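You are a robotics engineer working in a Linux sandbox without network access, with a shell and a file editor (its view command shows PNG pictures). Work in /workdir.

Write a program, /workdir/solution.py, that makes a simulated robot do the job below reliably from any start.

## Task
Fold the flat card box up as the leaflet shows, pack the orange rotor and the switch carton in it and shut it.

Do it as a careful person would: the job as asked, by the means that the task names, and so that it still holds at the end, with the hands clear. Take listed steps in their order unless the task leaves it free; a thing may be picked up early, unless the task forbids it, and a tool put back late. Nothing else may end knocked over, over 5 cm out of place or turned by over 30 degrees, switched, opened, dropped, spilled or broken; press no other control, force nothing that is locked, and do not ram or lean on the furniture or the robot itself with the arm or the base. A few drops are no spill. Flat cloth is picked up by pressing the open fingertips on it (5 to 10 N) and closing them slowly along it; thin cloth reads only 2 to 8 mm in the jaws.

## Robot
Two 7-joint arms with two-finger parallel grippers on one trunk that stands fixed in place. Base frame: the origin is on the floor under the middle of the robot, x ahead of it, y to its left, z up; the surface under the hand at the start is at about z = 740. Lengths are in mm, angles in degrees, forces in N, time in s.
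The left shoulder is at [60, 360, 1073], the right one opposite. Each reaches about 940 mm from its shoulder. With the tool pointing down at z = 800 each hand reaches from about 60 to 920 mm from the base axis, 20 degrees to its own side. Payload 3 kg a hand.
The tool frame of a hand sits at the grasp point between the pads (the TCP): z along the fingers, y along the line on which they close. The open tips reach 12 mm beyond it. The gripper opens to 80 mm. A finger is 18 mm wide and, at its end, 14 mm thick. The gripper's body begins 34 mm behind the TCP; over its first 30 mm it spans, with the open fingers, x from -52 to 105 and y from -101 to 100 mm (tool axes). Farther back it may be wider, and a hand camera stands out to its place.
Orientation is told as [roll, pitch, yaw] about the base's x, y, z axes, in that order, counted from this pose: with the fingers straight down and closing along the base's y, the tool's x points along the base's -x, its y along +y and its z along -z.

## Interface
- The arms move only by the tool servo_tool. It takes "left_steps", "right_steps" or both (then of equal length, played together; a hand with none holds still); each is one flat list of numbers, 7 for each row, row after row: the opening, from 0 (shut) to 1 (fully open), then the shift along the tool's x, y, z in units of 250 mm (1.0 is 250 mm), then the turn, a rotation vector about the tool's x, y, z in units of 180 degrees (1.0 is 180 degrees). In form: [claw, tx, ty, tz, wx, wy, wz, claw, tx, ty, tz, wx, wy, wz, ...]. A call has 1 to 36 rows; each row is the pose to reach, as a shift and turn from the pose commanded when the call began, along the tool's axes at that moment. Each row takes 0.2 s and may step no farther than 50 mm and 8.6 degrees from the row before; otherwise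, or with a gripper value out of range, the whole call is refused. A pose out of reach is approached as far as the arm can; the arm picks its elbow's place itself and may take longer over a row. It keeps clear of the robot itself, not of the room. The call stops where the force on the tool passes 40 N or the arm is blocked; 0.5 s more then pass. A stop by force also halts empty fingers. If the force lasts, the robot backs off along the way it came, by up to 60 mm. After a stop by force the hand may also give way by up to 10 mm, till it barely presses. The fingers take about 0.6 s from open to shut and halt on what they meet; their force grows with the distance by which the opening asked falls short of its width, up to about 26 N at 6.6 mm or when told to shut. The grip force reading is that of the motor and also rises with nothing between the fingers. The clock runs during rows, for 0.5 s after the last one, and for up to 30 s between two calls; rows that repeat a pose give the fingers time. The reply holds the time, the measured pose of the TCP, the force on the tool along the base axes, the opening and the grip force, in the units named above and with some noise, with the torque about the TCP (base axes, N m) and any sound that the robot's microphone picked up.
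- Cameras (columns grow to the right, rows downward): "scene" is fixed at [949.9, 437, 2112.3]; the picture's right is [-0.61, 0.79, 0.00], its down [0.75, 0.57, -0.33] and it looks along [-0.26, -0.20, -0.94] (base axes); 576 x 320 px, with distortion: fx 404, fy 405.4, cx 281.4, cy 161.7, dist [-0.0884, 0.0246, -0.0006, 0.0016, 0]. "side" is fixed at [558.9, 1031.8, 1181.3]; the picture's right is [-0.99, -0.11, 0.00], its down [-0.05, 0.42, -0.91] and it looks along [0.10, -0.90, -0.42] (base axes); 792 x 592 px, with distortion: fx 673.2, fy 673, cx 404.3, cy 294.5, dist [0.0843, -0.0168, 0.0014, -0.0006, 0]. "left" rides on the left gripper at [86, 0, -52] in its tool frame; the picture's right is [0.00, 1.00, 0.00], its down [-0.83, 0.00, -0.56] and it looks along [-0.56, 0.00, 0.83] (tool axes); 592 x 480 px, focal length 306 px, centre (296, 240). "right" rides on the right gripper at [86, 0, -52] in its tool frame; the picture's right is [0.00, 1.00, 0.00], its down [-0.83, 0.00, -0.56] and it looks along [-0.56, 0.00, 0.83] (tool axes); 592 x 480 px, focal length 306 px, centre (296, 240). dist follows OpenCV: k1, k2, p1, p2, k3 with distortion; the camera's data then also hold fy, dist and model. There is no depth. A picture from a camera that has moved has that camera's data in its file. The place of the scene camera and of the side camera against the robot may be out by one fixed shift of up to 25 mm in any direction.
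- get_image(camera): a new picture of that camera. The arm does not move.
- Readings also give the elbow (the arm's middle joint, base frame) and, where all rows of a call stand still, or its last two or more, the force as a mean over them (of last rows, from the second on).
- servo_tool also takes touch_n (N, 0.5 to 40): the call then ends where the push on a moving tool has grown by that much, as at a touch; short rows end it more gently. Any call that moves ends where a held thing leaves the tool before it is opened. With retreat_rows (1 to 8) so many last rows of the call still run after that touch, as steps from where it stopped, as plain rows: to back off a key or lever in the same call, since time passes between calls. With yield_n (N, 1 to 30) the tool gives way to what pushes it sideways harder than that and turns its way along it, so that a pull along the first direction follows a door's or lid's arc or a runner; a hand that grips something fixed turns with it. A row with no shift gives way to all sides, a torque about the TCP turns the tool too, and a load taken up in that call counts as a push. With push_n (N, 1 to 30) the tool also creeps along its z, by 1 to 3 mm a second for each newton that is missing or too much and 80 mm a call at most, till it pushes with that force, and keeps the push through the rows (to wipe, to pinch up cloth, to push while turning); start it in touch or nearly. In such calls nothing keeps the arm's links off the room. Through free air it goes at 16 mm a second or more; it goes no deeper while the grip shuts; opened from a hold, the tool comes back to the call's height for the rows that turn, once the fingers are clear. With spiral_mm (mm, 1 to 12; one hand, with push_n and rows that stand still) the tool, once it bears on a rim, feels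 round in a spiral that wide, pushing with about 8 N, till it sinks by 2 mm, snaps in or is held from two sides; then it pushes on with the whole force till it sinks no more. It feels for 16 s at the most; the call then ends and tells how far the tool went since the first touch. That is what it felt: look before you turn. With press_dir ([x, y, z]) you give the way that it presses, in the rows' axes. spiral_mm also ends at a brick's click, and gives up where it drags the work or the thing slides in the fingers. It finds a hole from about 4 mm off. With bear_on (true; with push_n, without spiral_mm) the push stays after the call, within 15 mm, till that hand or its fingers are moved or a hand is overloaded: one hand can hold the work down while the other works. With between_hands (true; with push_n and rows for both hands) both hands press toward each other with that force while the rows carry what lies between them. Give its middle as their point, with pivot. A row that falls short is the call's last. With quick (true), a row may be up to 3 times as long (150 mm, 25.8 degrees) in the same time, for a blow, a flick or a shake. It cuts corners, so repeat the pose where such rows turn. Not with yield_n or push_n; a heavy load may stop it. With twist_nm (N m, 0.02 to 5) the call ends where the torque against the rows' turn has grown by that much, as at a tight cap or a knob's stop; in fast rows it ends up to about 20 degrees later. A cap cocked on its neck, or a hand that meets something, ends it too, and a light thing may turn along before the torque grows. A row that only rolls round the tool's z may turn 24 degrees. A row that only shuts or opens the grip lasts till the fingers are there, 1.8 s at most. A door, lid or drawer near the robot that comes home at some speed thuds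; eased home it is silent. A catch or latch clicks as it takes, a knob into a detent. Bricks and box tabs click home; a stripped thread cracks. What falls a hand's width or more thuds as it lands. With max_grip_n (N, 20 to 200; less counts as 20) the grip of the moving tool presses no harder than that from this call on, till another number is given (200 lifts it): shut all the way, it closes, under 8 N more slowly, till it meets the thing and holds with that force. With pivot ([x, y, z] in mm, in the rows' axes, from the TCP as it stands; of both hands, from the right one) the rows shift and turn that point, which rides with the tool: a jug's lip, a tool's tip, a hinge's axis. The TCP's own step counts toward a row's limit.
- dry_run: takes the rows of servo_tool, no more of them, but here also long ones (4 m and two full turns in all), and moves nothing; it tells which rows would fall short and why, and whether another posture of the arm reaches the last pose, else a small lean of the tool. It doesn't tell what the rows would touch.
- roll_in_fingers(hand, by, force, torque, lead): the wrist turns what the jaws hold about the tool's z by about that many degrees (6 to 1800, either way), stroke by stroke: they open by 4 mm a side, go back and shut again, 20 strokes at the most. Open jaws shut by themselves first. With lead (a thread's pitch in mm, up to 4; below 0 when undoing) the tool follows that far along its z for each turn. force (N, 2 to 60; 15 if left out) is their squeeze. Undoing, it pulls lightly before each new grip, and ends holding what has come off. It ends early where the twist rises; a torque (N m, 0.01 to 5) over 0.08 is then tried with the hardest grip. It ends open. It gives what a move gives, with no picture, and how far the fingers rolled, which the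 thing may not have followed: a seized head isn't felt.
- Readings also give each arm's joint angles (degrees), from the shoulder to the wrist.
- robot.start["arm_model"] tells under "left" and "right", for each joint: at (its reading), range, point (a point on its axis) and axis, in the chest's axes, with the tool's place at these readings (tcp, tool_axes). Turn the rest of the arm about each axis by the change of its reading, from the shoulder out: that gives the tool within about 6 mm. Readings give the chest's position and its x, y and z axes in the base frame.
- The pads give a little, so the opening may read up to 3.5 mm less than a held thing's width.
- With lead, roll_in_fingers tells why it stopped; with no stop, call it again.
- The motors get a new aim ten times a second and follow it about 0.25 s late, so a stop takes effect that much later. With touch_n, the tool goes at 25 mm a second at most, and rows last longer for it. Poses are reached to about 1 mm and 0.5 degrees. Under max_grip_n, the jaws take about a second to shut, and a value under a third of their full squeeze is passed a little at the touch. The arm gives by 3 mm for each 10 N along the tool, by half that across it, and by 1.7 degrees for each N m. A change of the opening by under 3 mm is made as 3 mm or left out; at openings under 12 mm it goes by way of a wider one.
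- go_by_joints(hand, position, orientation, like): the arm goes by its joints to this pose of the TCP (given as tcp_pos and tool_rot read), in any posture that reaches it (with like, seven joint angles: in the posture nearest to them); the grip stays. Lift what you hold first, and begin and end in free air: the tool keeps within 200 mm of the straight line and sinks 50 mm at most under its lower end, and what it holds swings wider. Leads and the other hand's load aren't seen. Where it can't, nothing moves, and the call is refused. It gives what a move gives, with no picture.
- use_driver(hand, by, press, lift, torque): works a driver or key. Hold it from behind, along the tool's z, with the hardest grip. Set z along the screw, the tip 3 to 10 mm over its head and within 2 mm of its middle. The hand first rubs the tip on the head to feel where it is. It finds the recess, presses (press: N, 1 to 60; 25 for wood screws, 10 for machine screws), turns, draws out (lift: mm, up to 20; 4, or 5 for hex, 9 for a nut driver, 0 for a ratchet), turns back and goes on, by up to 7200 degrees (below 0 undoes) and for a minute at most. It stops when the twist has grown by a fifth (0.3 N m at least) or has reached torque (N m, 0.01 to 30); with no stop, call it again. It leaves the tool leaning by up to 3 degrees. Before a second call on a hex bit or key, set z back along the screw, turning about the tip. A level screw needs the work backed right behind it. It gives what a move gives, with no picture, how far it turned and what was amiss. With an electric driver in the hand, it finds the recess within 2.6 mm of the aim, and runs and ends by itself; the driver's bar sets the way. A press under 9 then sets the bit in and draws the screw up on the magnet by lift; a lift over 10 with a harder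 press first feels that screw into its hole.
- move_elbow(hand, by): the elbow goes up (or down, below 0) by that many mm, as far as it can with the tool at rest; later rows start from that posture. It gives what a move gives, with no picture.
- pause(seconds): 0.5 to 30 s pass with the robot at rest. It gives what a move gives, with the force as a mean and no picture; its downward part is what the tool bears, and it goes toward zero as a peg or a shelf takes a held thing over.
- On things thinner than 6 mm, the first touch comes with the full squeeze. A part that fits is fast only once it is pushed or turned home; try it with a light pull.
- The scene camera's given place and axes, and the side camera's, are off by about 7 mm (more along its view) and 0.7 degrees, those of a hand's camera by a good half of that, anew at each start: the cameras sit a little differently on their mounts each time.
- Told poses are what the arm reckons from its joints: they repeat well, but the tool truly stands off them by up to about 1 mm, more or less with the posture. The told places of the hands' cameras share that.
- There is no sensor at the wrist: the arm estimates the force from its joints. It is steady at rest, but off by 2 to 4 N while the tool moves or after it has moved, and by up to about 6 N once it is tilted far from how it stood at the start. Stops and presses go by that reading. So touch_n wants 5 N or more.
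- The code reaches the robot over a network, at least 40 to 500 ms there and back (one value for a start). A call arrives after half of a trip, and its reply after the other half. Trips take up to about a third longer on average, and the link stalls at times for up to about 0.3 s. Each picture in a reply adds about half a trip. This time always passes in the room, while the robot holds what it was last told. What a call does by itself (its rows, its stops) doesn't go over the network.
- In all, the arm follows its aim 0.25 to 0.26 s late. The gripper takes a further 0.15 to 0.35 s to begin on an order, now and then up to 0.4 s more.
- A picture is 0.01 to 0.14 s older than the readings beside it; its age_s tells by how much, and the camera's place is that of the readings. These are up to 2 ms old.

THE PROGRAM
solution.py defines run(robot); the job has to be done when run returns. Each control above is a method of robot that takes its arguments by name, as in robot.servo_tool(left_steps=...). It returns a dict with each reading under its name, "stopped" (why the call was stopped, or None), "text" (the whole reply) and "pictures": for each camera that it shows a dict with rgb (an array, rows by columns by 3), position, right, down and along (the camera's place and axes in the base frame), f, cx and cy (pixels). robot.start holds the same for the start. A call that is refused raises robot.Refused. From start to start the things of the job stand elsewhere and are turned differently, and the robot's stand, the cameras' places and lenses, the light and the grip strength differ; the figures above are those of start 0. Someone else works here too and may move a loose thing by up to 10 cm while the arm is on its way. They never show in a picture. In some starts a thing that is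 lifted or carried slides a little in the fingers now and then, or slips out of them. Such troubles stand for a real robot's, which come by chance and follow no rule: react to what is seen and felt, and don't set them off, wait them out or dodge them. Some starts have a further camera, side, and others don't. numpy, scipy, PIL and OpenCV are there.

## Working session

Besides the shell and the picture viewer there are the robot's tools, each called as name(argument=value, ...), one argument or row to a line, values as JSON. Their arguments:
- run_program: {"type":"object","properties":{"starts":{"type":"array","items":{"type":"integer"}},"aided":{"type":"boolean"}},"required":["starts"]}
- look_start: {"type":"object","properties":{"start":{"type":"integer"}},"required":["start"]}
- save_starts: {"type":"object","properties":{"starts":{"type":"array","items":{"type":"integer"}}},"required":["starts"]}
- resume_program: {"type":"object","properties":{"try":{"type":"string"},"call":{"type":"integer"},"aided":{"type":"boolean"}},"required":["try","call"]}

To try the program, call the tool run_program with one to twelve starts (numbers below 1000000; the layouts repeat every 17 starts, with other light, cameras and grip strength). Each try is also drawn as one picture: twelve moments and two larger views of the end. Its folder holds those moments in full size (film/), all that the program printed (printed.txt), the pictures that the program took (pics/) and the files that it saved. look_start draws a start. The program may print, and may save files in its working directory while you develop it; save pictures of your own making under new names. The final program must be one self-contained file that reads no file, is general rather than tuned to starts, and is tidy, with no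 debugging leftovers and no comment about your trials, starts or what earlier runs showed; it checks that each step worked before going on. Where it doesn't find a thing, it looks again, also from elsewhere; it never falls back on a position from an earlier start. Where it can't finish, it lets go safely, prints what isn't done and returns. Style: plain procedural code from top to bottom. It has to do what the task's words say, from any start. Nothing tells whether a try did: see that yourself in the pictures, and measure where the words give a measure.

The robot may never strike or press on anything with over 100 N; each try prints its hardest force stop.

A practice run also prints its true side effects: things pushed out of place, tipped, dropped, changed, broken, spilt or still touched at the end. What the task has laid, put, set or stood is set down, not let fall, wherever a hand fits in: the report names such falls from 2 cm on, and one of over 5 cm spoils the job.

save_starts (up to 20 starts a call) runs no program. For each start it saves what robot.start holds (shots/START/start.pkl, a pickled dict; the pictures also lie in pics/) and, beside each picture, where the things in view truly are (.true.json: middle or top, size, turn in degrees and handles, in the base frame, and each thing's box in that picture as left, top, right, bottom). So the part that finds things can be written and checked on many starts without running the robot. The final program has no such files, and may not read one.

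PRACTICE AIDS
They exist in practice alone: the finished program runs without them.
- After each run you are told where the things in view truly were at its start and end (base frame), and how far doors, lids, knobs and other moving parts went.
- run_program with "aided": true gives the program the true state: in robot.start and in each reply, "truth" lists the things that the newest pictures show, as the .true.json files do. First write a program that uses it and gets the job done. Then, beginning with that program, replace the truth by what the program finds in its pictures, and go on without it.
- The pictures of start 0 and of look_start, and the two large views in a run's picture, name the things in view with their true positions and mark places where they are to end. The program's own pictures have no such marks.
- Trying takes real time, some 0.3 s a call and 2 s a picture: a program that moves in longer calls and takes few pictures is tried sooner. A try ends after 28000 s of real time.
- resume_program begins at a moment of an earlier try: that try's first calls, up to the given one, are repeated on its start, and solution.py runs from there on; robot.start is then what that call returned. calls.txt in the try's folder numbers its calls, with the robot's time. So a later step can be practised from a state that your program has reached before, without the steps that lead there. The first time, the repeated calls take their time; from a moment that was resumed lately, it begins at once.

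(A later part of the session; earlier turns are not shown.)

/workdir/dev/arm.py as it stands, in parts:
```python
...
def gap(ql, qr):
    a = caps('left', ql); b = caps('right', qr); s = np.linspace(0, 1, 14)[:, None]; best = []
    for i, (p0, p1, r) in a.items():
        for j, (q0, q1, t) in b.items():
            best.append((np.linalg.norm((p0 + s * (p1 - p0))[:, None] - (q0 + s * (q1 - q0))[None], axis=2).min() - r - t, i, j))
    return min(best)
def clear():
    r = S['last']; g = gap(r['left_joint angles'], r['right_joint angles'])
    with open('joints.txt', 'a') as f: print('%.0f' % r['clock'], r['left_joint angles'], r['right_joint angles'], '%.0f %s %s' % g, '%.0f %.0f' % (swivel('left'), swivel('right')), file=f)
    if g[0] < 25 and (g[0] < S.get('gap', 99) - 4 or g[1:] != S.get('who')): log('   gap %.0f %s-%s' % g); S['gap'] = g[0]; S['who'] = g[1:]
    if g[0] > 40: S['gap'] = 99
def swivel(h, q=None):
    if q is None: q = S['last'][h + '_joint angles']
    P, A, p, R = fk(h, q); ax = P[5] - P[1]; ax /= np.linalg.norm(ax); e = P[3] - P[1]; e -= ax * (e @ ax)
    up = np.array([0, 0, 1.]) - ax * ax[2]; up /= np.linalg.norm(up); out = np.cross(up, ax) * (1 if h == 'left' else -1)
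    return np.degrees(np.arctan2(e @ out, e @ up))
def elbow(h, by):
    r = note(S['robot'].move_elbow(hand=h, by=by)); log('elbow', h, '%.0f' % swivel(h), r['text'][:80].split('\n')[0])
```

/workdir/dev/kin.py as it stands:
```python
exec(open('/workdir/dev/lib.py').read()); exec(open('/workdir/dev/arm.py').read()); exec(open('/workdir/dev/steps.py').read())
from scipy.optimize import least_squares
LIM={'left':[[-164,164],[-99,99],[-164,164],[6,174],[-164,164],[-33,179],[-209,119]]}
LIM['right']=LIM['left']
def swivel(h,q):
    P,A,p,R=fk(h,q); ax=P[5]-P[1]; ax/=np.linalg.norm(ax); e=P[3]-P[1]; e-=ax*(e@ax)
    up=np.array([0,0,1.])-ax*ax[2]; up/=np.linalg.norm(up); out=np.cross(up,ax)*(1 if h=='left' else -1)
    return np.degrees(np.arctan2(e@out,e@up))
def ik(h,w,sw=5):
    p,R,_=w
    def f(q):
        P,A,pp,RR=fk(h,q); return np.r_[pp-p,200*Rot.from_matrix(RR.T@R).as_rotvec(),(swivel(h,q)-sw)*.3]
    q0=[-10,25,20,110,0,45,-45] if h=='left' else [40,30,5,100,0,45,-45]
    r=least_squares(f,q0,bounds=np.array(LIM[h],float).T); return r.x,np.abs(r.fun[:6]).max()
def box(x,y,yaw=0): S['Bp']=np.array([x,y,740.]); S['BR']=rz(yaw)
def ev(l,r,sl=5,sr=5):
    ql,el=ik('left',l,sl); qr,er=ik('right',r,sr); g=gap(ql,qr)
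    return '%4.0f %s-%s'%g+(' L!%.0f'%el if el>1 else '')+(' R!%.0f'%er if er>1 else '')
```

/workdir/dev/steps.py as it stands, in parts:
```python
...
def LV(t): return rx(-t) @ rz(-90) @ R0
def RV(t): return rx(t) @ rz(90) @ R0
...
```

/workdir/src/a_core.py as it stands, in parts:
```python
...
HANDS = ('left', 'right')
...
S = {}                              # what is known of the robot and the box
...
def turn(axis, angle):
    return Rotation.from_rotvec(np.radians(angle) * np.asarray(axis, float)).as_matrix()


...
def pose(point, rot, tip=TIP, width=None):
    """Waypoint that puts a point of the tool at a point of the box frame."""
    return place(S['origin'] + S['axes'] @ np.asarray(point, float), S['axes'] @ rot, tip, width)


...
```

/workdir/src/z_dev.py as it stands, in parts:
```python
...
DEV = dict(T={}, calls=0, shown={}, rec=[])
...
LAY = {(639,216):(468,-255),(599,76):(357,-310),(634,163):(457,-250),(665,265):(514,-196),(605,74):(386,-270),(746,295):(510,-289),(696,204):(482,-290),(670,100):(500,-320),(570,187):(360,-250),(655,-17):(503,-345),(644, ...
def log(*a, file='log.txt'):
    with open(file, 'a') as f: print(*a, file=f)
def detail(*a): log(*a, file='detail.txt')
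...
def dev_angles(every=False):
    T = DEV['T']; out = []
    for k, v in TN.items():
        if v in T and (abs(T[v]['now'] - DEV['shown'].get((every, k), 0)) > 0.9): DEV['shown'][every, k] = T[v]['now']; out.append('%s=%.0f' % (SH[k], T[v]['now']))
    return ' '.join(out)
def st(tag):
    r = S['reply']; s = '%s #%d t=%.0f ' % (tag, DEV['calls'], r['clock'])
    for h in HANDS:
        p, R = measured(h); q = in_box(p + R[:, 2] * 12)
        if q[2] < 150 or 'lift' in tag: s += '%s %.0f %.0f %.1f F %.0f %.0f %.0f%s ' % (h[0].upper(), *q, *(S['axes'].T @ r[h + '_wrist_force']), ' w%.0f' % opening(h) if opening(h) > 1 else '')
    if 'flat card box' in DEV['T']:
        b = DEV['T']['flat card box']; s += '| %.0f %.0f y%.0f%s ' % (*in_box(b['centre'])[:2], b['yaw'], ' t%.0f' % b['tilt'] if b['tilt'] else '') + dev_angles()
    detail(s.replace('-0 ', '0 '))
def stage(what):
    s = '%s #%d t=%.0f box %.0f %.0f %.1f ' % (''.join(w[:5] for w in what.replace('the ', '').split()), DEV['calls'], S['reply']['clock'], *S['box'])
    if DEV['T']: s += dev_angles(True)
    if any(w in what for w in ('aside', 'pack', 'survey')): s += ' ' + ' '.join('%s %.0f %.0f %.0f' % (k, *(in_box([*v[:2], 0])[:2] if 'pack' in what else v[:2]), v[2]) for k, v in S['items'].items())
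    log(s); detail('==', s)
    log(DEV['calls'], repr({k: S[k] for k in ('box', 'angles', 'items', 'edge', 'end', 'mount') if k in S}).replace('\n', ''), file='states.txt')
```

run_program(
  starts=[11,5,9],
  aided=true,
)

```text
start 11: the program ran to its end; ended at 430 s after 238 calls; force stops 2, the hardest at 50 N; side effects: none; picture: runs/058_start11/film.png
truly, at the start (base frame, mm): flat card box middle [568.0, 65.0, 741.0], turned -2.0 degrees; orange rotor middle [636.0, -211.0, 749.0], turned -89.0 degrees; flat card box inside top [568.0, 67.0, 743.0], turned -2.0 degrees; switch carton middle [497.0, -232.0, 749.0], turned -21.0 degrees; flat card box left back ear middle [454.0, 182.0, 741.0], turned to 0.0 degrees (shut 90.0, open 0.0); flat card box back wall middle [572.0, 178.0, 741.0], turned to -0.0 degrees (shut 90.0, open 0.0); flat card box left lid wing middle [469.0, 294.0, 741.0], turned to 0.0 degrees (shut 90.0, open 0.0); flat card box left side middle [449.0, 70.0, 741.0], turned to 0.0 degrees (shut 90.0, open 0.0); flat card box lid middle [576.0, 286.0, 741.0], turned to 0.0 degrees (shut 90.0, open 0.0); flat card box inner wall middle [561.0, -108.0, 741.0], turned to -0.0 degrees (shut 90.0, open 0.0); flat card box wall top middle [562.0, -78.0, 741.0], turned to -0.0 degrees (shut 90.0, open 0.0); flat card box right back ear middle [690.0, 173.0, 741.0], turned to 0.0 degrees (shut 90.0, open 0.0); flat card box left front ear middle [445.0, -43.0, 741.0], turned to -0.0 degrees (shut 90.0, open 0.0); flat card box right lid wing middle [684.0, 285.0, 741.0], turned to 0.0 degrees (shut 90.0, open 0.0); flat card box front wall middle [563.0, -48.0, 741.0], turned to -0.0 degrees (shut 90.0,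 open 0.0); flat card box lid flap middle [581.0, 389.0, 741.0], turned to 0.0 degrees (shut 90.0, open 0.0)
truly, at the end (base frame, mm): flat card box middle [451.0, 154.0, 742.0], turned 0.0 degrees; orange rotor middle [636.0, -211.0, 749.0], turned -89.0 degrees; flat card box inside top [451.0, 156.0, 743.0], turned 0.0 degrees; switch carton middle [497.0, -232.0, 749.0], turned -21.0 degrees; flat card box lid flap middle [450.0, 479.0, 742.0], turned to 0.0 degrees (shut 90.0, open 0.0); flat card box lid middle [450.0, 376.0, 741.0], turned to 0.0 degrees (shut 90.0, open 0.0); flat card box back wall middle [451.0, 268.0, 742.0], turned to -0.0 degrees (shut 90.0, open 0.0); flat card box left lid wing middle [363.0, 379.0, 762.0], turned to 90.1 degrees (shut 90.0, open 0.0); flat card box left back ear middle [388.0, 238.0, 769.0], turned to 89.4 degrees (shut 90.0, open 0.0); flat card box right lid wing middle [537.0, 379.0, 762.0], turned to 90.3 degrees (shut 90.0, open 0.0); flat card box right back ear middle [513.0, 238.0, 769.0], turned to 89.2 degrees (shut 90.0, open 0.0); flat card box left side middle [359.0, 154.0, 768.0], turned to 88.9 degrees (shut 90.0, open 0.0); flat card box right side middle [543.0, 154.0, 768.0], turned to 88.9 degrees (shut 90.0, open 0.0); flat card box inner wall middle [451.0, 75.0, 769.0], turned to 94.6 degrees (shut 90.0, open 0.0); flat card box wall top middle [451.0, 71.0, 795.0], turned to 84.6 degrees (shut 90.0, open 0.0); flat card box front wall middle [451.0, 68.0, 768.0], turned to 89.5 degrees (shut 90.0, open 0.0)
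truly, parts that move: flat card box left back ear turns from 90 (shut) to 0 (open) degrees: 0 at the start, -1.1 to 168.7 on the way, 89.4 at the end; flat card box back wall turns from 90 (shut) to 0 (open) degrees: -0 at the start, -0.1 to 0.9 on the way, -0 at the end; flat card box left lid wing turns from 90 (shut) to 0 (open) degrees: 0 at the start, -0.1 to 168.6 on the way, 90.1 at the end; flat card box left side turns from 90 (shut) to 0 (open) degrees: 0 at the start, -0.3 to 135.2 on the way, 88.9 at the end; flat card box lid turns from 90 (shut) to 0 (open) degrees: 0 at the start, -0.2 to 0.1 on the way, 0 at the end; flat card box inner wall turns from 90 (shut) to 0 (open) degrees: -0 at the start, -0 to 108.9 on the way, 94.6 at the end; flat card box wall top turns from 90 (shut) to 0 (open) degrees: -0 at the start, -0.2 to 92.9 on the way, 84.6 at the end; flat card box right back ear turns from 90 (shut) to 0 (open) degrees: 0 at the start, -1.6 to 167.8 on the way, 89.2 at the end
bringing the blank into reach: stopped in row 3 (left hand): the force on the tool passed its limit at 50 N (the readings are from after the stop); the commanded pose is now the measured one
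folding the flap: stopped in row 7 (right hand): the force on the tool passed its limit at 48 N (the readings are from after the stop); the commanded pose is now the measured one
Not done: stopped in row 3 (left hand): the arm was blocked (arm near the other arm); the commanded pose is now the measured one, and what follows it.

start 5: the program ran to its end; ended at 971 s after 486 calls; force stops 3, the hardest at 46 N; side effects: none; picture: runs/058_start5/film.png
truly, at the start (base frame, mm): flat card box middle [746.0, 295.0, 741.0], turned 17.0 degrees; orange rotor middle [747.0, -68.0, 749.0], turned -125.0 degrees; flat card box inside top [745.0, 297.0, 743.0], turned 17.0 degrees; switch carton middle [609.0, -36.0, 749.0], turned -30.0 degrees; flat card box left back ear middle [600.0, 368.0, 741.0], turned to 0.0 degrees (shut 90.0, open 0.0); flat card box left side middle [633.0, 260.0, 741.0], turned to 0.0 degrees (shut 90.0, open 0.0); flat card box left lid wing middle [577.0, 478.0, 741.0], turned to 0.0 degrees (shut 90.0, open 0.0); flat card box left front ear middle [666.0, 153.0, 741.0], turned to -0.0 degrees (shut 90.0, open 0.0); flat card box back wall middle [713.0, 403.0, 741.0], turned to -0.0 degrees (shut 90.0, open 0.0); flat card box lid middle [681.0, 507.0, 741.0], turned to 0.0 degrees (shut 90.0, open 0.0); flat card box front wall middle [779.0, 187.0, 741.0], turned to -0.0 degrees (shut 90.0, open 0.0)
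truly, at the end (base frame, mm): flat card box middle [613.0, 95.0, 741.0], turned 2.0 degrees; orange rotor middle [646.0, 123.0, 752.0], turned -59.0 degrees; flat card box inside top [613.0, 96.0, 743.0], turned 2.0 degrees; switch carton middle [576.0, 74.0, 752.0], turned 92.0 degrees; flat card box lid middle [609.0, 204.0, 864.0], turned to 46.5 degrees (shut 90.0, open 0.0); flat card box lid flap middle [610.0, 175.0, 954.0], turned to 55.4 degrees (shut 90.0, open 0.0); flat card box wall top middle [616.0, 11.0, 795.0], turned to 88.1 degrees (shut 90.0, open 0.0); flat card box left lid wing middle [521.0, 180.0, 864.0], turned to 86.1 degrees (shut 90.0, open 0.0); flat card box right lid wing middle [698.0, 187.0, 864.0], turned to 86.0 degrees (shut 90.0, open 0.0); flat card box front wall middle [616.0, 8.0, 768.0], turned to 89.5 degrees (shut 90.0, open 0.0); flat card box inner wall middle [616.0, 15.0, 769.0], turned to 91.2 degrees (shut 90.0, open 0.0); flat card box left front ear middle [554.0, 9.0, 768.0], turned to 89.6 degrees (shut 90.0, open 0.0); flat card box right front ear middle [678.0, 14.0, 768.0], turned to 89.6 degrees (shut 90.0, open 0.0); flat card box back wall middle [609.0, 198.0, 762.0], turned to 50.7 degrees (shut 90.0, open 0.0); flat card box left back ear middle [547.0, 174.0, 768.0], turned to 92.1 degrees (shut 90.0, open 0.0); flat card box right back ear middle [672.0, 180.0, 768.0], turned to 90.3 degrees (shut 90.0, open 0.0)
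truly, parts that move: flat card box left back ear turns from 90 (shut) to 0 (open) degrees: 0 at the start, -2 to 168.2 on the way, 92.1 at the end; flat card box left side turns from 90 (shut) to 0 (open) degrees: 0 at the start, -1.6 to 136 on the way, 91.4 at the end; flat card box left lid wing turns from 90 (shut) to 0 (open) degrees: 0 at the start, -0.1 to 166.1 on the way, 86.1 at the end; flat card box left front ear turns from 90 (shut) to 0 (open) degrees: -0 at the start, -2 to 152.5 on the way, 89.6 at the end; flat card box back wall turns from 90 (shut) to 0 (open) degrees: -0 at the start, -0.2 to 90.5 on the way, 50.7 at the end; flat card box lid turns from 90 (shut) to 0 (open) degrees: 0 at the start, -0.7 to 78.3 on the way, 46.5 at the end; flat card box front wall turns from 90 (shut) to 0 (open) degrees: -0 at the start, -0 to 90.5 on the way, 89.5 at the end; flat card box wall top turns from 90 (shut) to 0 (open) degrees: -0 at the start, -0.2 to 98.7 on the way, 88.1 at the end
bringing the blank into reach: stopped in row 4 (left hand): the force on the tool passed its limit at 40 N (the readings are from after the stop); the commanded pose is now the measured one
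bringing the blank into place: stopped in row 3 (left hand): the force on the tool passed its limit at 40 N (the readings are from after the stop); the commanded pose is now the measured one
shutting the lid: the lid does not go down
shutting the lid: the lid does not go down
shutting the lid: stopped in row 4 (left hand): the force on the tool passed its limit at 46 N (the readings are from after the stop); the commanded pose is now the measured one
Not done: shutting the lid, and what follows it.

start 9: the program ran to its end; ended at 90 s after 64 calls; force stops 1, the hardest at 40 N; side effects: none; picture: runs/058_start9/film.png
truly, at the start (base frame, mm): flat card box middle [655.0, -17.0, 741.0], turned -7.0 degrees; orange rotor middle [915.0, -151.0, 749.0], turned -81.0 degrees; flat card box inside top [655.0, -15.0, 743.0], turned -7.0 degrees; switch carton middle [570.0, -297.0, 749.0], turned 144.0 degrees; flat card box inner wall middle [635.0, -188.0, 741.0], turned to -0.0 degrees (shut 90.0, open 0.0); flat card box left front ear middle [525.0, -115.0, 741.0], turned to -0.0 degrees (shut 90.0, open 0.0); flat card box wall top middle [639.0, -159.0, 741.0], turned to -0.0 degrees (shut 90.0, open 0.0); flat card box front wall middle [642.0, -129.0, 741.0], turned to -0.0 degrees (shut 90.0, open 0.0); flat card box left back ear middle [550.0, 109.0, 741.0], turned to 0.0 degrees (shut 90.0, open 0.0); flat card box back wall middle [668.0, 96.0, 741.0], turned to -0.0 degrees (shut 90.0, open 0.0); flat card box left lid wing middle [574.0, 219.0, 741.0], turned to 0.0 degrees (shut 90.0, open 0.0); flat card box lid middle [680.0, 203.0, 741.0], turned to 0.0 degrees (shut 90.0, open 0.0); flat card box left side middle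 [537.0, -3.0, 741.0], turned to 0.0 degrees (shut 90.0, open 0.0); flat card box right front ear middle [759.0, -142.0, 741.0], turned to -0.0 degrees (shut 90.0, open 0.0); flat card box right back ear middle [785.0, 82.0, 741.0], turned to 0.0 degrees (shut 90.0, open 0.0); flat card box right lid wing middle [787.0, 194.0, 741.0], turned to 0.0 degrees (shut 90.0, open 0.0)
truly, at the end (base frame, mm): flat card box middle [590.0, 127.0, 742.0], turned -1.0 degrees; orange rotor middle [927.0, -155.0, 749.0], turned -109.0 degrees; flat card box inside top [590.0, 128.0, 743.0], turned -1.0 degrees; switch carton middle [570.0, -297.0, 749.0], turned 144.0 degrees; flat card box front wall middle [588.0, 13.0, 742.0], turned to 0.0 degrees (shut 90.0, open 0.0); flat card box wall top middle [588.0, -17.0, 742.0], turned to 0.0 degrees (shut 90.0, open 0.0); flat card box lid middle [593.0, 348.0, 741.0], turned to -0.0 degrees (shut 90.0, open 0.0); flat card box back wall middle [591.0, 240.0, 741.0], turned to -0.0 degrees (shut 90.0, open 0.0); flat card box inner wall middle [587.0, -46.0, 742.0], turned to 0.0 degrees (shut 90.0, open 0.0); flat card box left front ear middle [470.0, 16.0, 742.0], turned to 0.0 degrees (shut 90.0, open 0.0); flat card box right front ear middle [706.0, 13.0, 742.0], turned to -0.0 degrees (shut 90.0, open 0.0); flat card box left lid wing middle [485.0, 353.0, 742.0], turned to 0.0 degrees (shut 90.0, open 0.0); flat card box right lid wing middle [700.0, 350.0, 742.0], turned to 0.0 degrees (shut 90.0, open 0.0); flat card box left back ear middle [473.0, 241.0, 742.0], turned to 0.0 degrees (shut 90.0, open 0.0); flat card box right back ear middle [709.0, 238.0, 742.0], turned to 0.0 degrees (shut 90.0, open 0.0); flat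 card box lid flap middle [594.0, 451.0, 741.0], turned to 0.0 degrees (shut 90.0, open 0.0)
truly, parts that move: flat card box inner wall turns from 90 (shut) to 0 (open) degrees: -0 at the start, -0 to -0 on the way, 0 at the end; flat card box left front ear turns from 90 (shut) to 0 (open) degrees: -0 at the start, -0 to -0 on the way, 0 at the end; flat card box wall top turns from 90 (shut) to 0 (open) degrees: -0 at the start, -0 to -0 on the way, 0 at the end; flat card box front wall turns from 90 (shut) to 0 (open) degrees: -0 at the start, -0 to -0 on the way, 0 at the end; flat card box left back ear turns from 90 (shut) to 0 (open) degrees: 0 at the start, 0 to 0 on the way, 0 at the end; flat card box back wall turns from 90 (shut) to 0 (open) degrees: -0 at the start, -0 to -0 on the way, -0 at the end; flat card box left lid wing turns from 90 (shut) to 0 (open) degrees: 0 at the start, 0 to 0 on the way, 0 at the end; flat card box lid turns from 90 (shut) to 0 (open) degrees: 0 at the start, 0 to 0 on the way, -0 at the end
bringing the blank into reach: stopped in row 9 (left hand): the force on the tool passed its limit at 40 N (the readings are from after the stop); the commanded pose is now the measured one
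moving the rotor aside: the rotor is not in the fingers
moving the rotor aside: a pose is out of reach
moving the rotor aside: a pose is out of reach
Not done: moving the rotor aside, and what follows it.
```

```bash
cd /workdir; dev/L
```

```text
# 058_start11
surve #5 t=3 box 568 65 -2.4 rotor 636 -211 -44 carton 497 -232 -21
bringblankintoreach #17 t=26 box 439 159 -1.6 
TROUBLE bringing the blank into reach stopped in row 3 (left hand): the force on the tool passed its limit at 50 N (the readings are from after the 
bringblankintoreach #28 t=42 box 449 150 -1.1 
calib #35 t=53 box 449 150 -1.1 
liftifarside #53 t=81 box 447 151 -0.7 Fs=29
liftinearside #71 t=110 box 449 152 -0.2 Ns=29
creassides #81 t=131 box 449 152 0.5 Ns=75 Fs=75 NF=-1 FF=-1 NB=-1 FB=-1
foldifrontears #109 t=184 box 449 152 0.7 Ns=74 Fs=74 NF=84 FF=82
foldibackears #138 t=238 box 451 153 0.2 NB=90 FB=90
foldiandlockifrontwall #186 t=331 box 451 154 0.4 Ns=89 Fs=89 NF=90 FF=90 fw=90 wt=85 iw=95
foldiwings #226 t=408 box 451 155 0.0 Nw=90 Fw=90
 >> the left forearm leant on something, up to 20 N | stopped in row 7 (right hand): the force on the tool passed its limit 
TROUBLE folding the flap stopped in row 7 (right hand): the force on the tool passed its limit at 48 N (the readings are from after the
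 >> the left forearm leant on something, up to 20 N
 >> the left forearm leant on something, up to 6 N | stopped in row 3 (left hand): the arm was blocked (arm near the other a
GIVEUP stopped in row 3 (left hand): the arm was blocked (arm near the other arm); the commanded pose is now the measured one
# 058_start5
surve #5 t=3 box 746 295 17.0 rotor 747 -68 -80 carton 609 -36 -30
bringblankintoreach #18 t=30 box 577 250 1.0 
TROUBLE bringing the blank into reach stopped in row 4 (left hand): the force on the tool passed its limit at 40 N (the readings are from after the 
bringblankintoreach #29 t=47 box 596 238 0.0 
calib #36 t=57 box 596 238 0.0 
movincartoaside #51 t=87 box 596 238 0.0 rotor 747 -68 -80 carton 690 -170 -30
movinrotoraside #66 t=116 box 596 238 0.0 rotor 802 -209 -81 carton 690 -170 -30
TROUBLE bringing the blank into place stopped in row 3 (left hand): the force on the tool passed its limit at 40 N (the readings are from after the 
bringblankintoplace #77 t=135 box 599 225 0.1 
bringblankintoplace #88 t=156 box 615 96 0.1 
bringblankintoplace #99 t=173 box 601 110 0.0 
liftifarside #117 t=205 box 600 110 0.3 Fs=30
liftinearside #134 t=234 box 601 111 0.6 Ns=29
creassides #144 t=258 box 601 111 1.5 Ns=76 Fs=75 NF=-1 NB=-1
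foldifrontears #173 t=316 box 601 111 1.8 Ns=75 Fs=74 NF=85 FF=81
foldibackears #203 t=378 box 602 111 1.5 NB=92 FB=90
foldiandlockifrontwall #252 t=477 box 603 113 1.7 Ns=89 Fs=89 NF=90 FF=90 fw=90 wt=86 iw=93
foldiwings #298 t=572 box 605 113 1.5 Nw=90 Fw=3
foldiwings #325 t=625 box 606 114 2.0 Fw=91
foldiflap #360 t=694 box 606 114 2.3 flap=55
raisibackwall #378 t=732 box 606 114 2.0 bw=24 flap=51
packicarto #395 t=768 box 607 114 2.0 rotor 184 -330 -81 carton -38 -18 92
packirotor #412 t=804 box 608 114 2.0 rotor 33 30 -1 carton -38 -18 92
TROUBLE shutting the lid the lid does not go down
shuttlid #441 t=869 box 609 106 2.0 NB=89 FB=89 bw=50 lid=44 flap=56
TROUBLE shutting the lid the lid does not go down
shuttlid #469 t=932 box 612 99 2.0 Ns=91 Fs=91 NB=90 wt=87 iw=92 lid=46
TROUBLE shutting the lid stopped in row 4 (left hand): the force on the tool passed its limit at 46 N (the readings are from after the 
shuttlid #486 t=969 box 613 95 2.0 NB=92 FB=90 wt=88 bw=51 Nw=86 Fw=86
GIVEUP shutting the lid
# 058_start9
surve #5 t=3 box 655 -17 -6.5 rotor 915 -151 -36 carton 570 -297 144
TROUBLE bringing the blank into reach stopped in row 9 (left hand): the force on the tool passed its limit at 40 N (the readings are from after the 
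bringblankintoreach #17 t=23 box 629 36 -4.9 
bringblankintoreach #28 t=41 box 590 127 -0.8 
calib #35 t=48 box 590 127 -0.8 
TROUBLE moving the rotor aside the rotor is not in the fingers
movinrotoraside #46 t=67 box 590 127 -0.8 rotor 927 -155 -64 carton 570 -297 144
TROUBLE moving the rotor aside a pose is out of reach
movinrotoraside #55 t=78 box 590 127 -0.8 rotor 927 -155 -64 carton 570 -297 144
TROUBLE moving the rotor aside a pose is out of reach
movinrotoraside #64 t=90 box 590 127 -0.8 rotor 927 -155 -64 carton 570 -297 144
GIVEUP moving the rotor aside
```

```bash
cd /workdir; D=runs/058_start5/detail.txt; cat > dev/D <<'E'
#!/bin/bash
# D try from to : detail lines between call numbers
awk -v a=$2 -v b=$3 '{if(match($0,/#[0-9]+/)) n=substr($0,RSTART+1,RLENGTH-1)+0; if(n>=a&&n<=b) print}' /workdir/runs/$1/detail.txt | sed 's/ t=[0-9]*//; s/  */ /g' | cut -c1-${4:-140}
E
chmod +x dev/D; dev/D 058_start5 228 247 | sed 's/L [-0-9. ]*F [-0-9 ]*w[0-9]* //'; echo; dev/D 058_start5 256 275| sed 's/R [-0-9. ]*F [-0-9 ]*w[0-9]* //'; echo; dev/D 058_start5 379 441; echo; dev/D 058_start9 6 46
```

```text
psi25 #232 R 1 -80 60.9 F -1 -4 3 w41 | 1 2 y1 Ns=91 Fs=91 NF=90 FF=90 NB=94 FB=92 fw=90 wt=51 iw=12
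B z30 w38 #234 R 0 -68 34.8 F 0 0 5 w38 | 1 2 y1 wt=99 iw=24
B z24 w30 #235 R 0 -71 27.9 F -1 2 6 w30 | 1 2 y1 iw=43
B z15 w27 #236 R 0 -73 17.2 F 0 3 2 w27 | 1 2 y1 iw=56
B z14 w22 #239 R 0 -77 15.6 F -2 1 4 w23 | 1 1 y2 Ns=89 Fs=89 NB=92 FB=90 fw=89 wt=93 iw=69
B z14 w17 #240 R 0 -79 15.9 F -2 3 4 w18 | 1 0 y2 wt=80 iw=87
 >> stopped in row 4 (right hand): the held thing left the tool
B z13 w13 #242 R 0 -80 13.0 F 0 -1 1 w13 | 1 2 y2 wt=78 iw=101
 >> heard: click, click
palm 9 #243 R 1 -81 10.9 F -1 1 4 w13 | 1 2 y2 wt=80 iw=99
w7.5 #244 R 1 -82 10.7 F -1 2 3 w9 | 1 2 y2 
w16 #245 R 1 -82 10.7 F -1 2 3 w16 | 1 2 y2 iw=98
palm 4 #246 R 1 -80 10.6 F -5 -1 14 w16 | 1 2 y2 fw=90 wt=82
palm 2 #247 R 1 -80 10.2 F -4 -1 17 w16 | 1 2 y2 wt=85 iw=94

hold #260 L -1 339 130.3 F -1 -1 1 | 2 2 y2 fw=90 wt=86 iw=93
 creep d1 z1.3 #264 L 146 261 6.2 F 2 -2 4 | 2 2 y1 
 creep d-2 z1.4 #265 L 143 262 6.4 F 2 -2 3 | 2 2 y1 
 creep d-5 z1.2 #266 L 140 261 6.1 F 2 -1 3 | 2 2 y1 
 creep d-8 z1.1 #267 L 137 261 6.2 F 4 -2 3 | 2 2 y1 
 creep d-11 z1.0 #268 L 134 261 6.4 F 2 -1 4 | 2 2 y2 
 creep d-14 z1.1 #269 L 131 261 6.4 F 2 -1 4 | 2 2 y2 
 creep d-17 z1.3 #270 L 128 261 6.3 F 1 -1 4 | 2 2 y2 
 creep d-20 z1.3 #271 L 125 261 6.2 F 2 -1 4 | 2 2 y2 
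edge d-20 z1.3 #271 L 125 261 6.2 F 2 -1 4 | 2 2 y2 
a30 #272 L 118 261 27.2 F -1 -2 0 | 2 2 y2 

down carton lean 0 h 8 #383 R 73 -288 8.7 F -2 0 2 w70 | 0 0 y2 bw=24
grip ff 20 #384 R 73 -288 8.9 F -1 0 2 w43 | 0 0 y2 
over #387 R -37 -20 74.4 F -1 0 -1 w43 | 0 0 y2 
set #389 R -36 -19 16.8 F -2 0 7 w43 | 1 0 y2 
released #390 R -36 -19 16.8 F 0 2 0 w50 | 1 0 y2 
== packicarto #395 box 607 114 2.0 rotor 184 -330 -81 carton -38 -18 92
down rotor lean 0 h 8 #400 R 182 -331 9.3 F 0 2 0 w66 | 0 0 y2 
grip ff 20 #401 R 182 -331 11.4 F 1 1 4 w27 | 0 0 y2 
over #404 R 33 26 75.3 F -1 1 -1 w27 | 0 0 y2 
set #406 R 33 27 14.0 F -1 0 2 w27 | 0 0 y2 
released #407 R 33 27 13.6 F 0 0 3 w34 | 1 0 y2 
== packirotor #412 box 608 114 2.0 rotor 33 30 -1 carton -38 -18 92
anchor #418 R -2 -78 62.3 F -4 0 16 | 0 0 y2 
under #420 L -1 290 63.9 F 0 -1 1 R -2 -78 62.3 F -3 0 16 | 0 0 y2 flap=60
up #422 L -1 54 126.9 F -1 0 2 R -2 -78 62.3 F -3 0 16 | 0 0 y2 bw=90 lid=27 flap=55
clamp #427 L 0 57 65.0 F 0 -1 3 w80 R -3 -149 82.6 F 1 2 -1 | 0 -9 y2 lid=60
f105 #429 L -1 58 64.7 F 0 2 1 w80 R -1 -77 94.0 F 0 -2 1 | 0 2 y2 bw=88 lid=68 flap=91
g159 #430 L -1 55 63.1 F 1 2 1 w80 R -1 -79 82.1 F -1 -2 1 | -1 1 y2 lid=71 flap=96
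g163 #431 L -1 53 61.4 F 1 1 1 w80 R -2 -81 72.8 F 0 -1 1 | -1 1 y2 bw=89 lid=74
g166 #432 L 0 52 61.4 F 0 2 4 w80 R -2 -82 70.7 F 0 -1 0 | -1 1 y2 flap=95
g170 #435 L 0 50 63.6 F -3 3 12 w80 R -1 -177 94.4 F 1 1 0 | -1 -1 y2 bw=90
g175 #436 L 2 49 66.1 F -3 3 22 w80 R -2 -178 94.5 F 1 1 0 | 1 -3 y2 
trouble #436 L 2 49 66.1 F -3 3 22 w80 R -2 -178 94.5 F 1 1 0 | 1 -3 y2 
== shuttlid #441 box 609 106 2.0 NB=89 FB=89 bw=50 lid=44 flap=56

drag0 #11 L 13 36 3.4 F -4 2 19 w80 | 0 0 y-7 
 >> stopped in row 9 (left hand): the force on the tool passed its limit at 40 N 
trouble #12 L 42 -32 3.6 F 0 -1 1 w80 | 34 -83 y-5 
== bringblankintoreach #17 box 629 36 -4.9 
drag0 #22 L 8 45 3.5 F -2 2 17 w80 | 1 0 y-5 
drag1 #23 L -4 71 3.2 F 3 -6 18 w80 | -3 5 y-1 
== bringblankintoreach #28 box 590 127 -0.8 
== calib #35 box 590 127 -0.8 
down rotor lean 28 h 19 #40 R 329 -274 18.9 F 0 -1 0 w66 | 0 0 y-1 
grip ff 22 #41 R 330 -275 21.2 F 0 -2 4 | 0 0 y-1 
trouble #41 R 330 -275 21.2 F 0 -2 4 | 0 0 y-1 
== movinrotoraside #46 box 590 127 -0.8 rotor 927 -155 -64 carton 570 -297 144
 >> right hand out of reach, approached as far as the arm can: row 1 (row 1: the arm is stretched; short by 22.0 mm and 0.0 degrees)
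```

```bash
cd /workdir; dev/D 058_start11 214 240 170; ls runs/058_start11/film; tail -12 runs/058_start11/calls.txt
```

```text
 creep d-5 z0.4 #214 L -141 263 3.5 F -8 4 0 R 2 172 5.6 F 2 -4 17 w50 | 1 2 y0 
edge d-5 z0.4 #214 L -141 263 3.5 F -8 4 0 R 2 172 5.6 F 2 -4 17 w50 | 1 2 y0 
a30 #215 L -133 260 25.8 F 0 0 0 R 2 172 5.6 F 2 -4 17 w50 | 1 2 y0 Nw=6
top #219 L -63 261 12.3 F 2 0 3 R 2 172 5.6 F 2 -3 17 w50 | 1 2 y0 Nw=169
== foldiwings #226 box 451 155 0.0 Nw=90 Fw=90
hold #233 L 0 339 130.1 F 1 0 2 R 0 171 5.4 F -4 -9 20 w50 | 0 0 y0 Nw=90
 >> the left forearm leant on something, up to 20 N | stopped in row 7 (right hand): the force on the tool passed its limit at 48 N 
trouble #236 L 1 363 10.0 F 0 2 0 R -1 171 5.8 F 1 4 10 w50 | 0 -1 y0 
 >> the left forearm leant on something, up to 20 N
 >> the left forearm leant on something, up to 6 N | stopped in row 3 (left hand): the arm was blocked (arm near the other arm)
00_0s.png
01_22s.png
02_48s.png
03_70s.png
04_93s.png
05_123s.png
06_148s.png
07_185s.png
08_230s.png
09_291s.png
10_361s.png
11_430s.png
227 411.8 s servo_tool
228 413.1 s servo_tool
229 414.7 s servo_tool
230 416.5 s servo_tool
231 417.8 s servo_tool
232 419.2 s servo_tool
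233 420.6 s servo_tool
234 421.7 s servo_tool
235 424.9 s servo_tool
236 426.9 s servo_tool
237 428.6 s servo_tool
238 429.9 s servo_tool
```

View /workdir/runs/058_start11/film/11_430s.png

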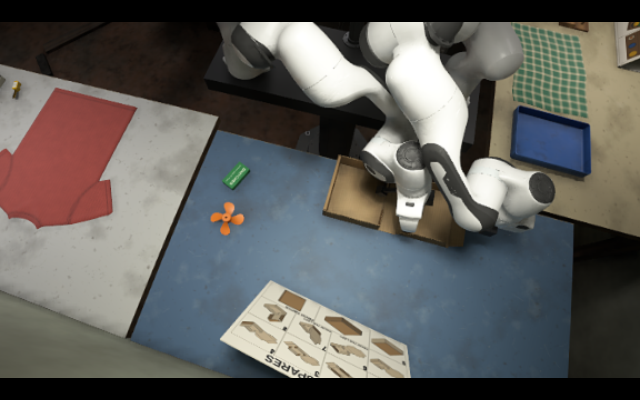

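```bash
cd /workdir; python3 - <<'E'
exec(open('/workdir/dev/kin.py').read())
for x,y in ((455,145),(530,135),(605,106)):
    box(x,y)
    for sw in (15,30):
        print(x,sw,np.round(ik('left',pose([0,170,180],LV(0)),sw)[0]), np.round(ik('right',pose([0,-110,180],RV(0)),sw-15)[0]))
E
python3 - <<'E'
s=open('/workdir/src/z_dev.py').read()
arm=open('/workdir/dev/arm.py').read()
arm=arm[:arm.index('def clear')]+arm[arm.index('def swivel'):arm.index('def elbow')].replace("    if q is None: q = S['last'][h + '_joint angles']\n","")
s=s.replace("def log(",arm.replace('Rot.','Rotation.')+"def log(",1)
s=s.replace("""    if 'flat card box' in DEV['T']:
        b =""","""    g = gap(r['left_joint angles'], r['right_joint angles'])
    s += 'sw%.0f/%.0f ' % tuple(swivel(h, r[h + '_joint angles']) for h in HANDS) + ('gap%.0f %s-%s ' % g if g[0] < 22 else '')
    if 'flat card box' in DEV['T']:
        b =""")
s=s.replace("""    if DEV['T']: s += dev_angles(True)""","""    s += 'sw%.0f/%.0f ' % tuple(swivel(h, S['reply'][h + '_joint angles']) for h in HANDS)
    if DEV['T']: s += dev_angles(True)""")
open('/workdir/src/z_dev.py','w').write(s)
E
```

```text
455 15 [ 56. -19. -53. 155. -24.  39. -66.] [ 45.  12.   0. 125.  -0.  43. -45.]
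455 30 [ 73. -31. -71. 153. -42.  47. -53.] [ -4.  19.  50. 124. -21.  45. -30.]
530 15 [-83.  15.  89. 141. -23.  41. -67.] [ 39.  20.   0. 114.  -0.  47. -51.]
530 30 [-83.  30.  89. 139. -41.  48. -54.] [  4.  25.  38. 113. -20.  49. -38.]
605 15 [-43.  19.  53. 125. -21.  45. -66.] [ 33.  26.   0. 103.  -0.  51. -57.]
605 30 [-59.  32.  70. 124. -39.  52. -55.] [  6.  30.  31. 103. -19.  53. -45.]
```

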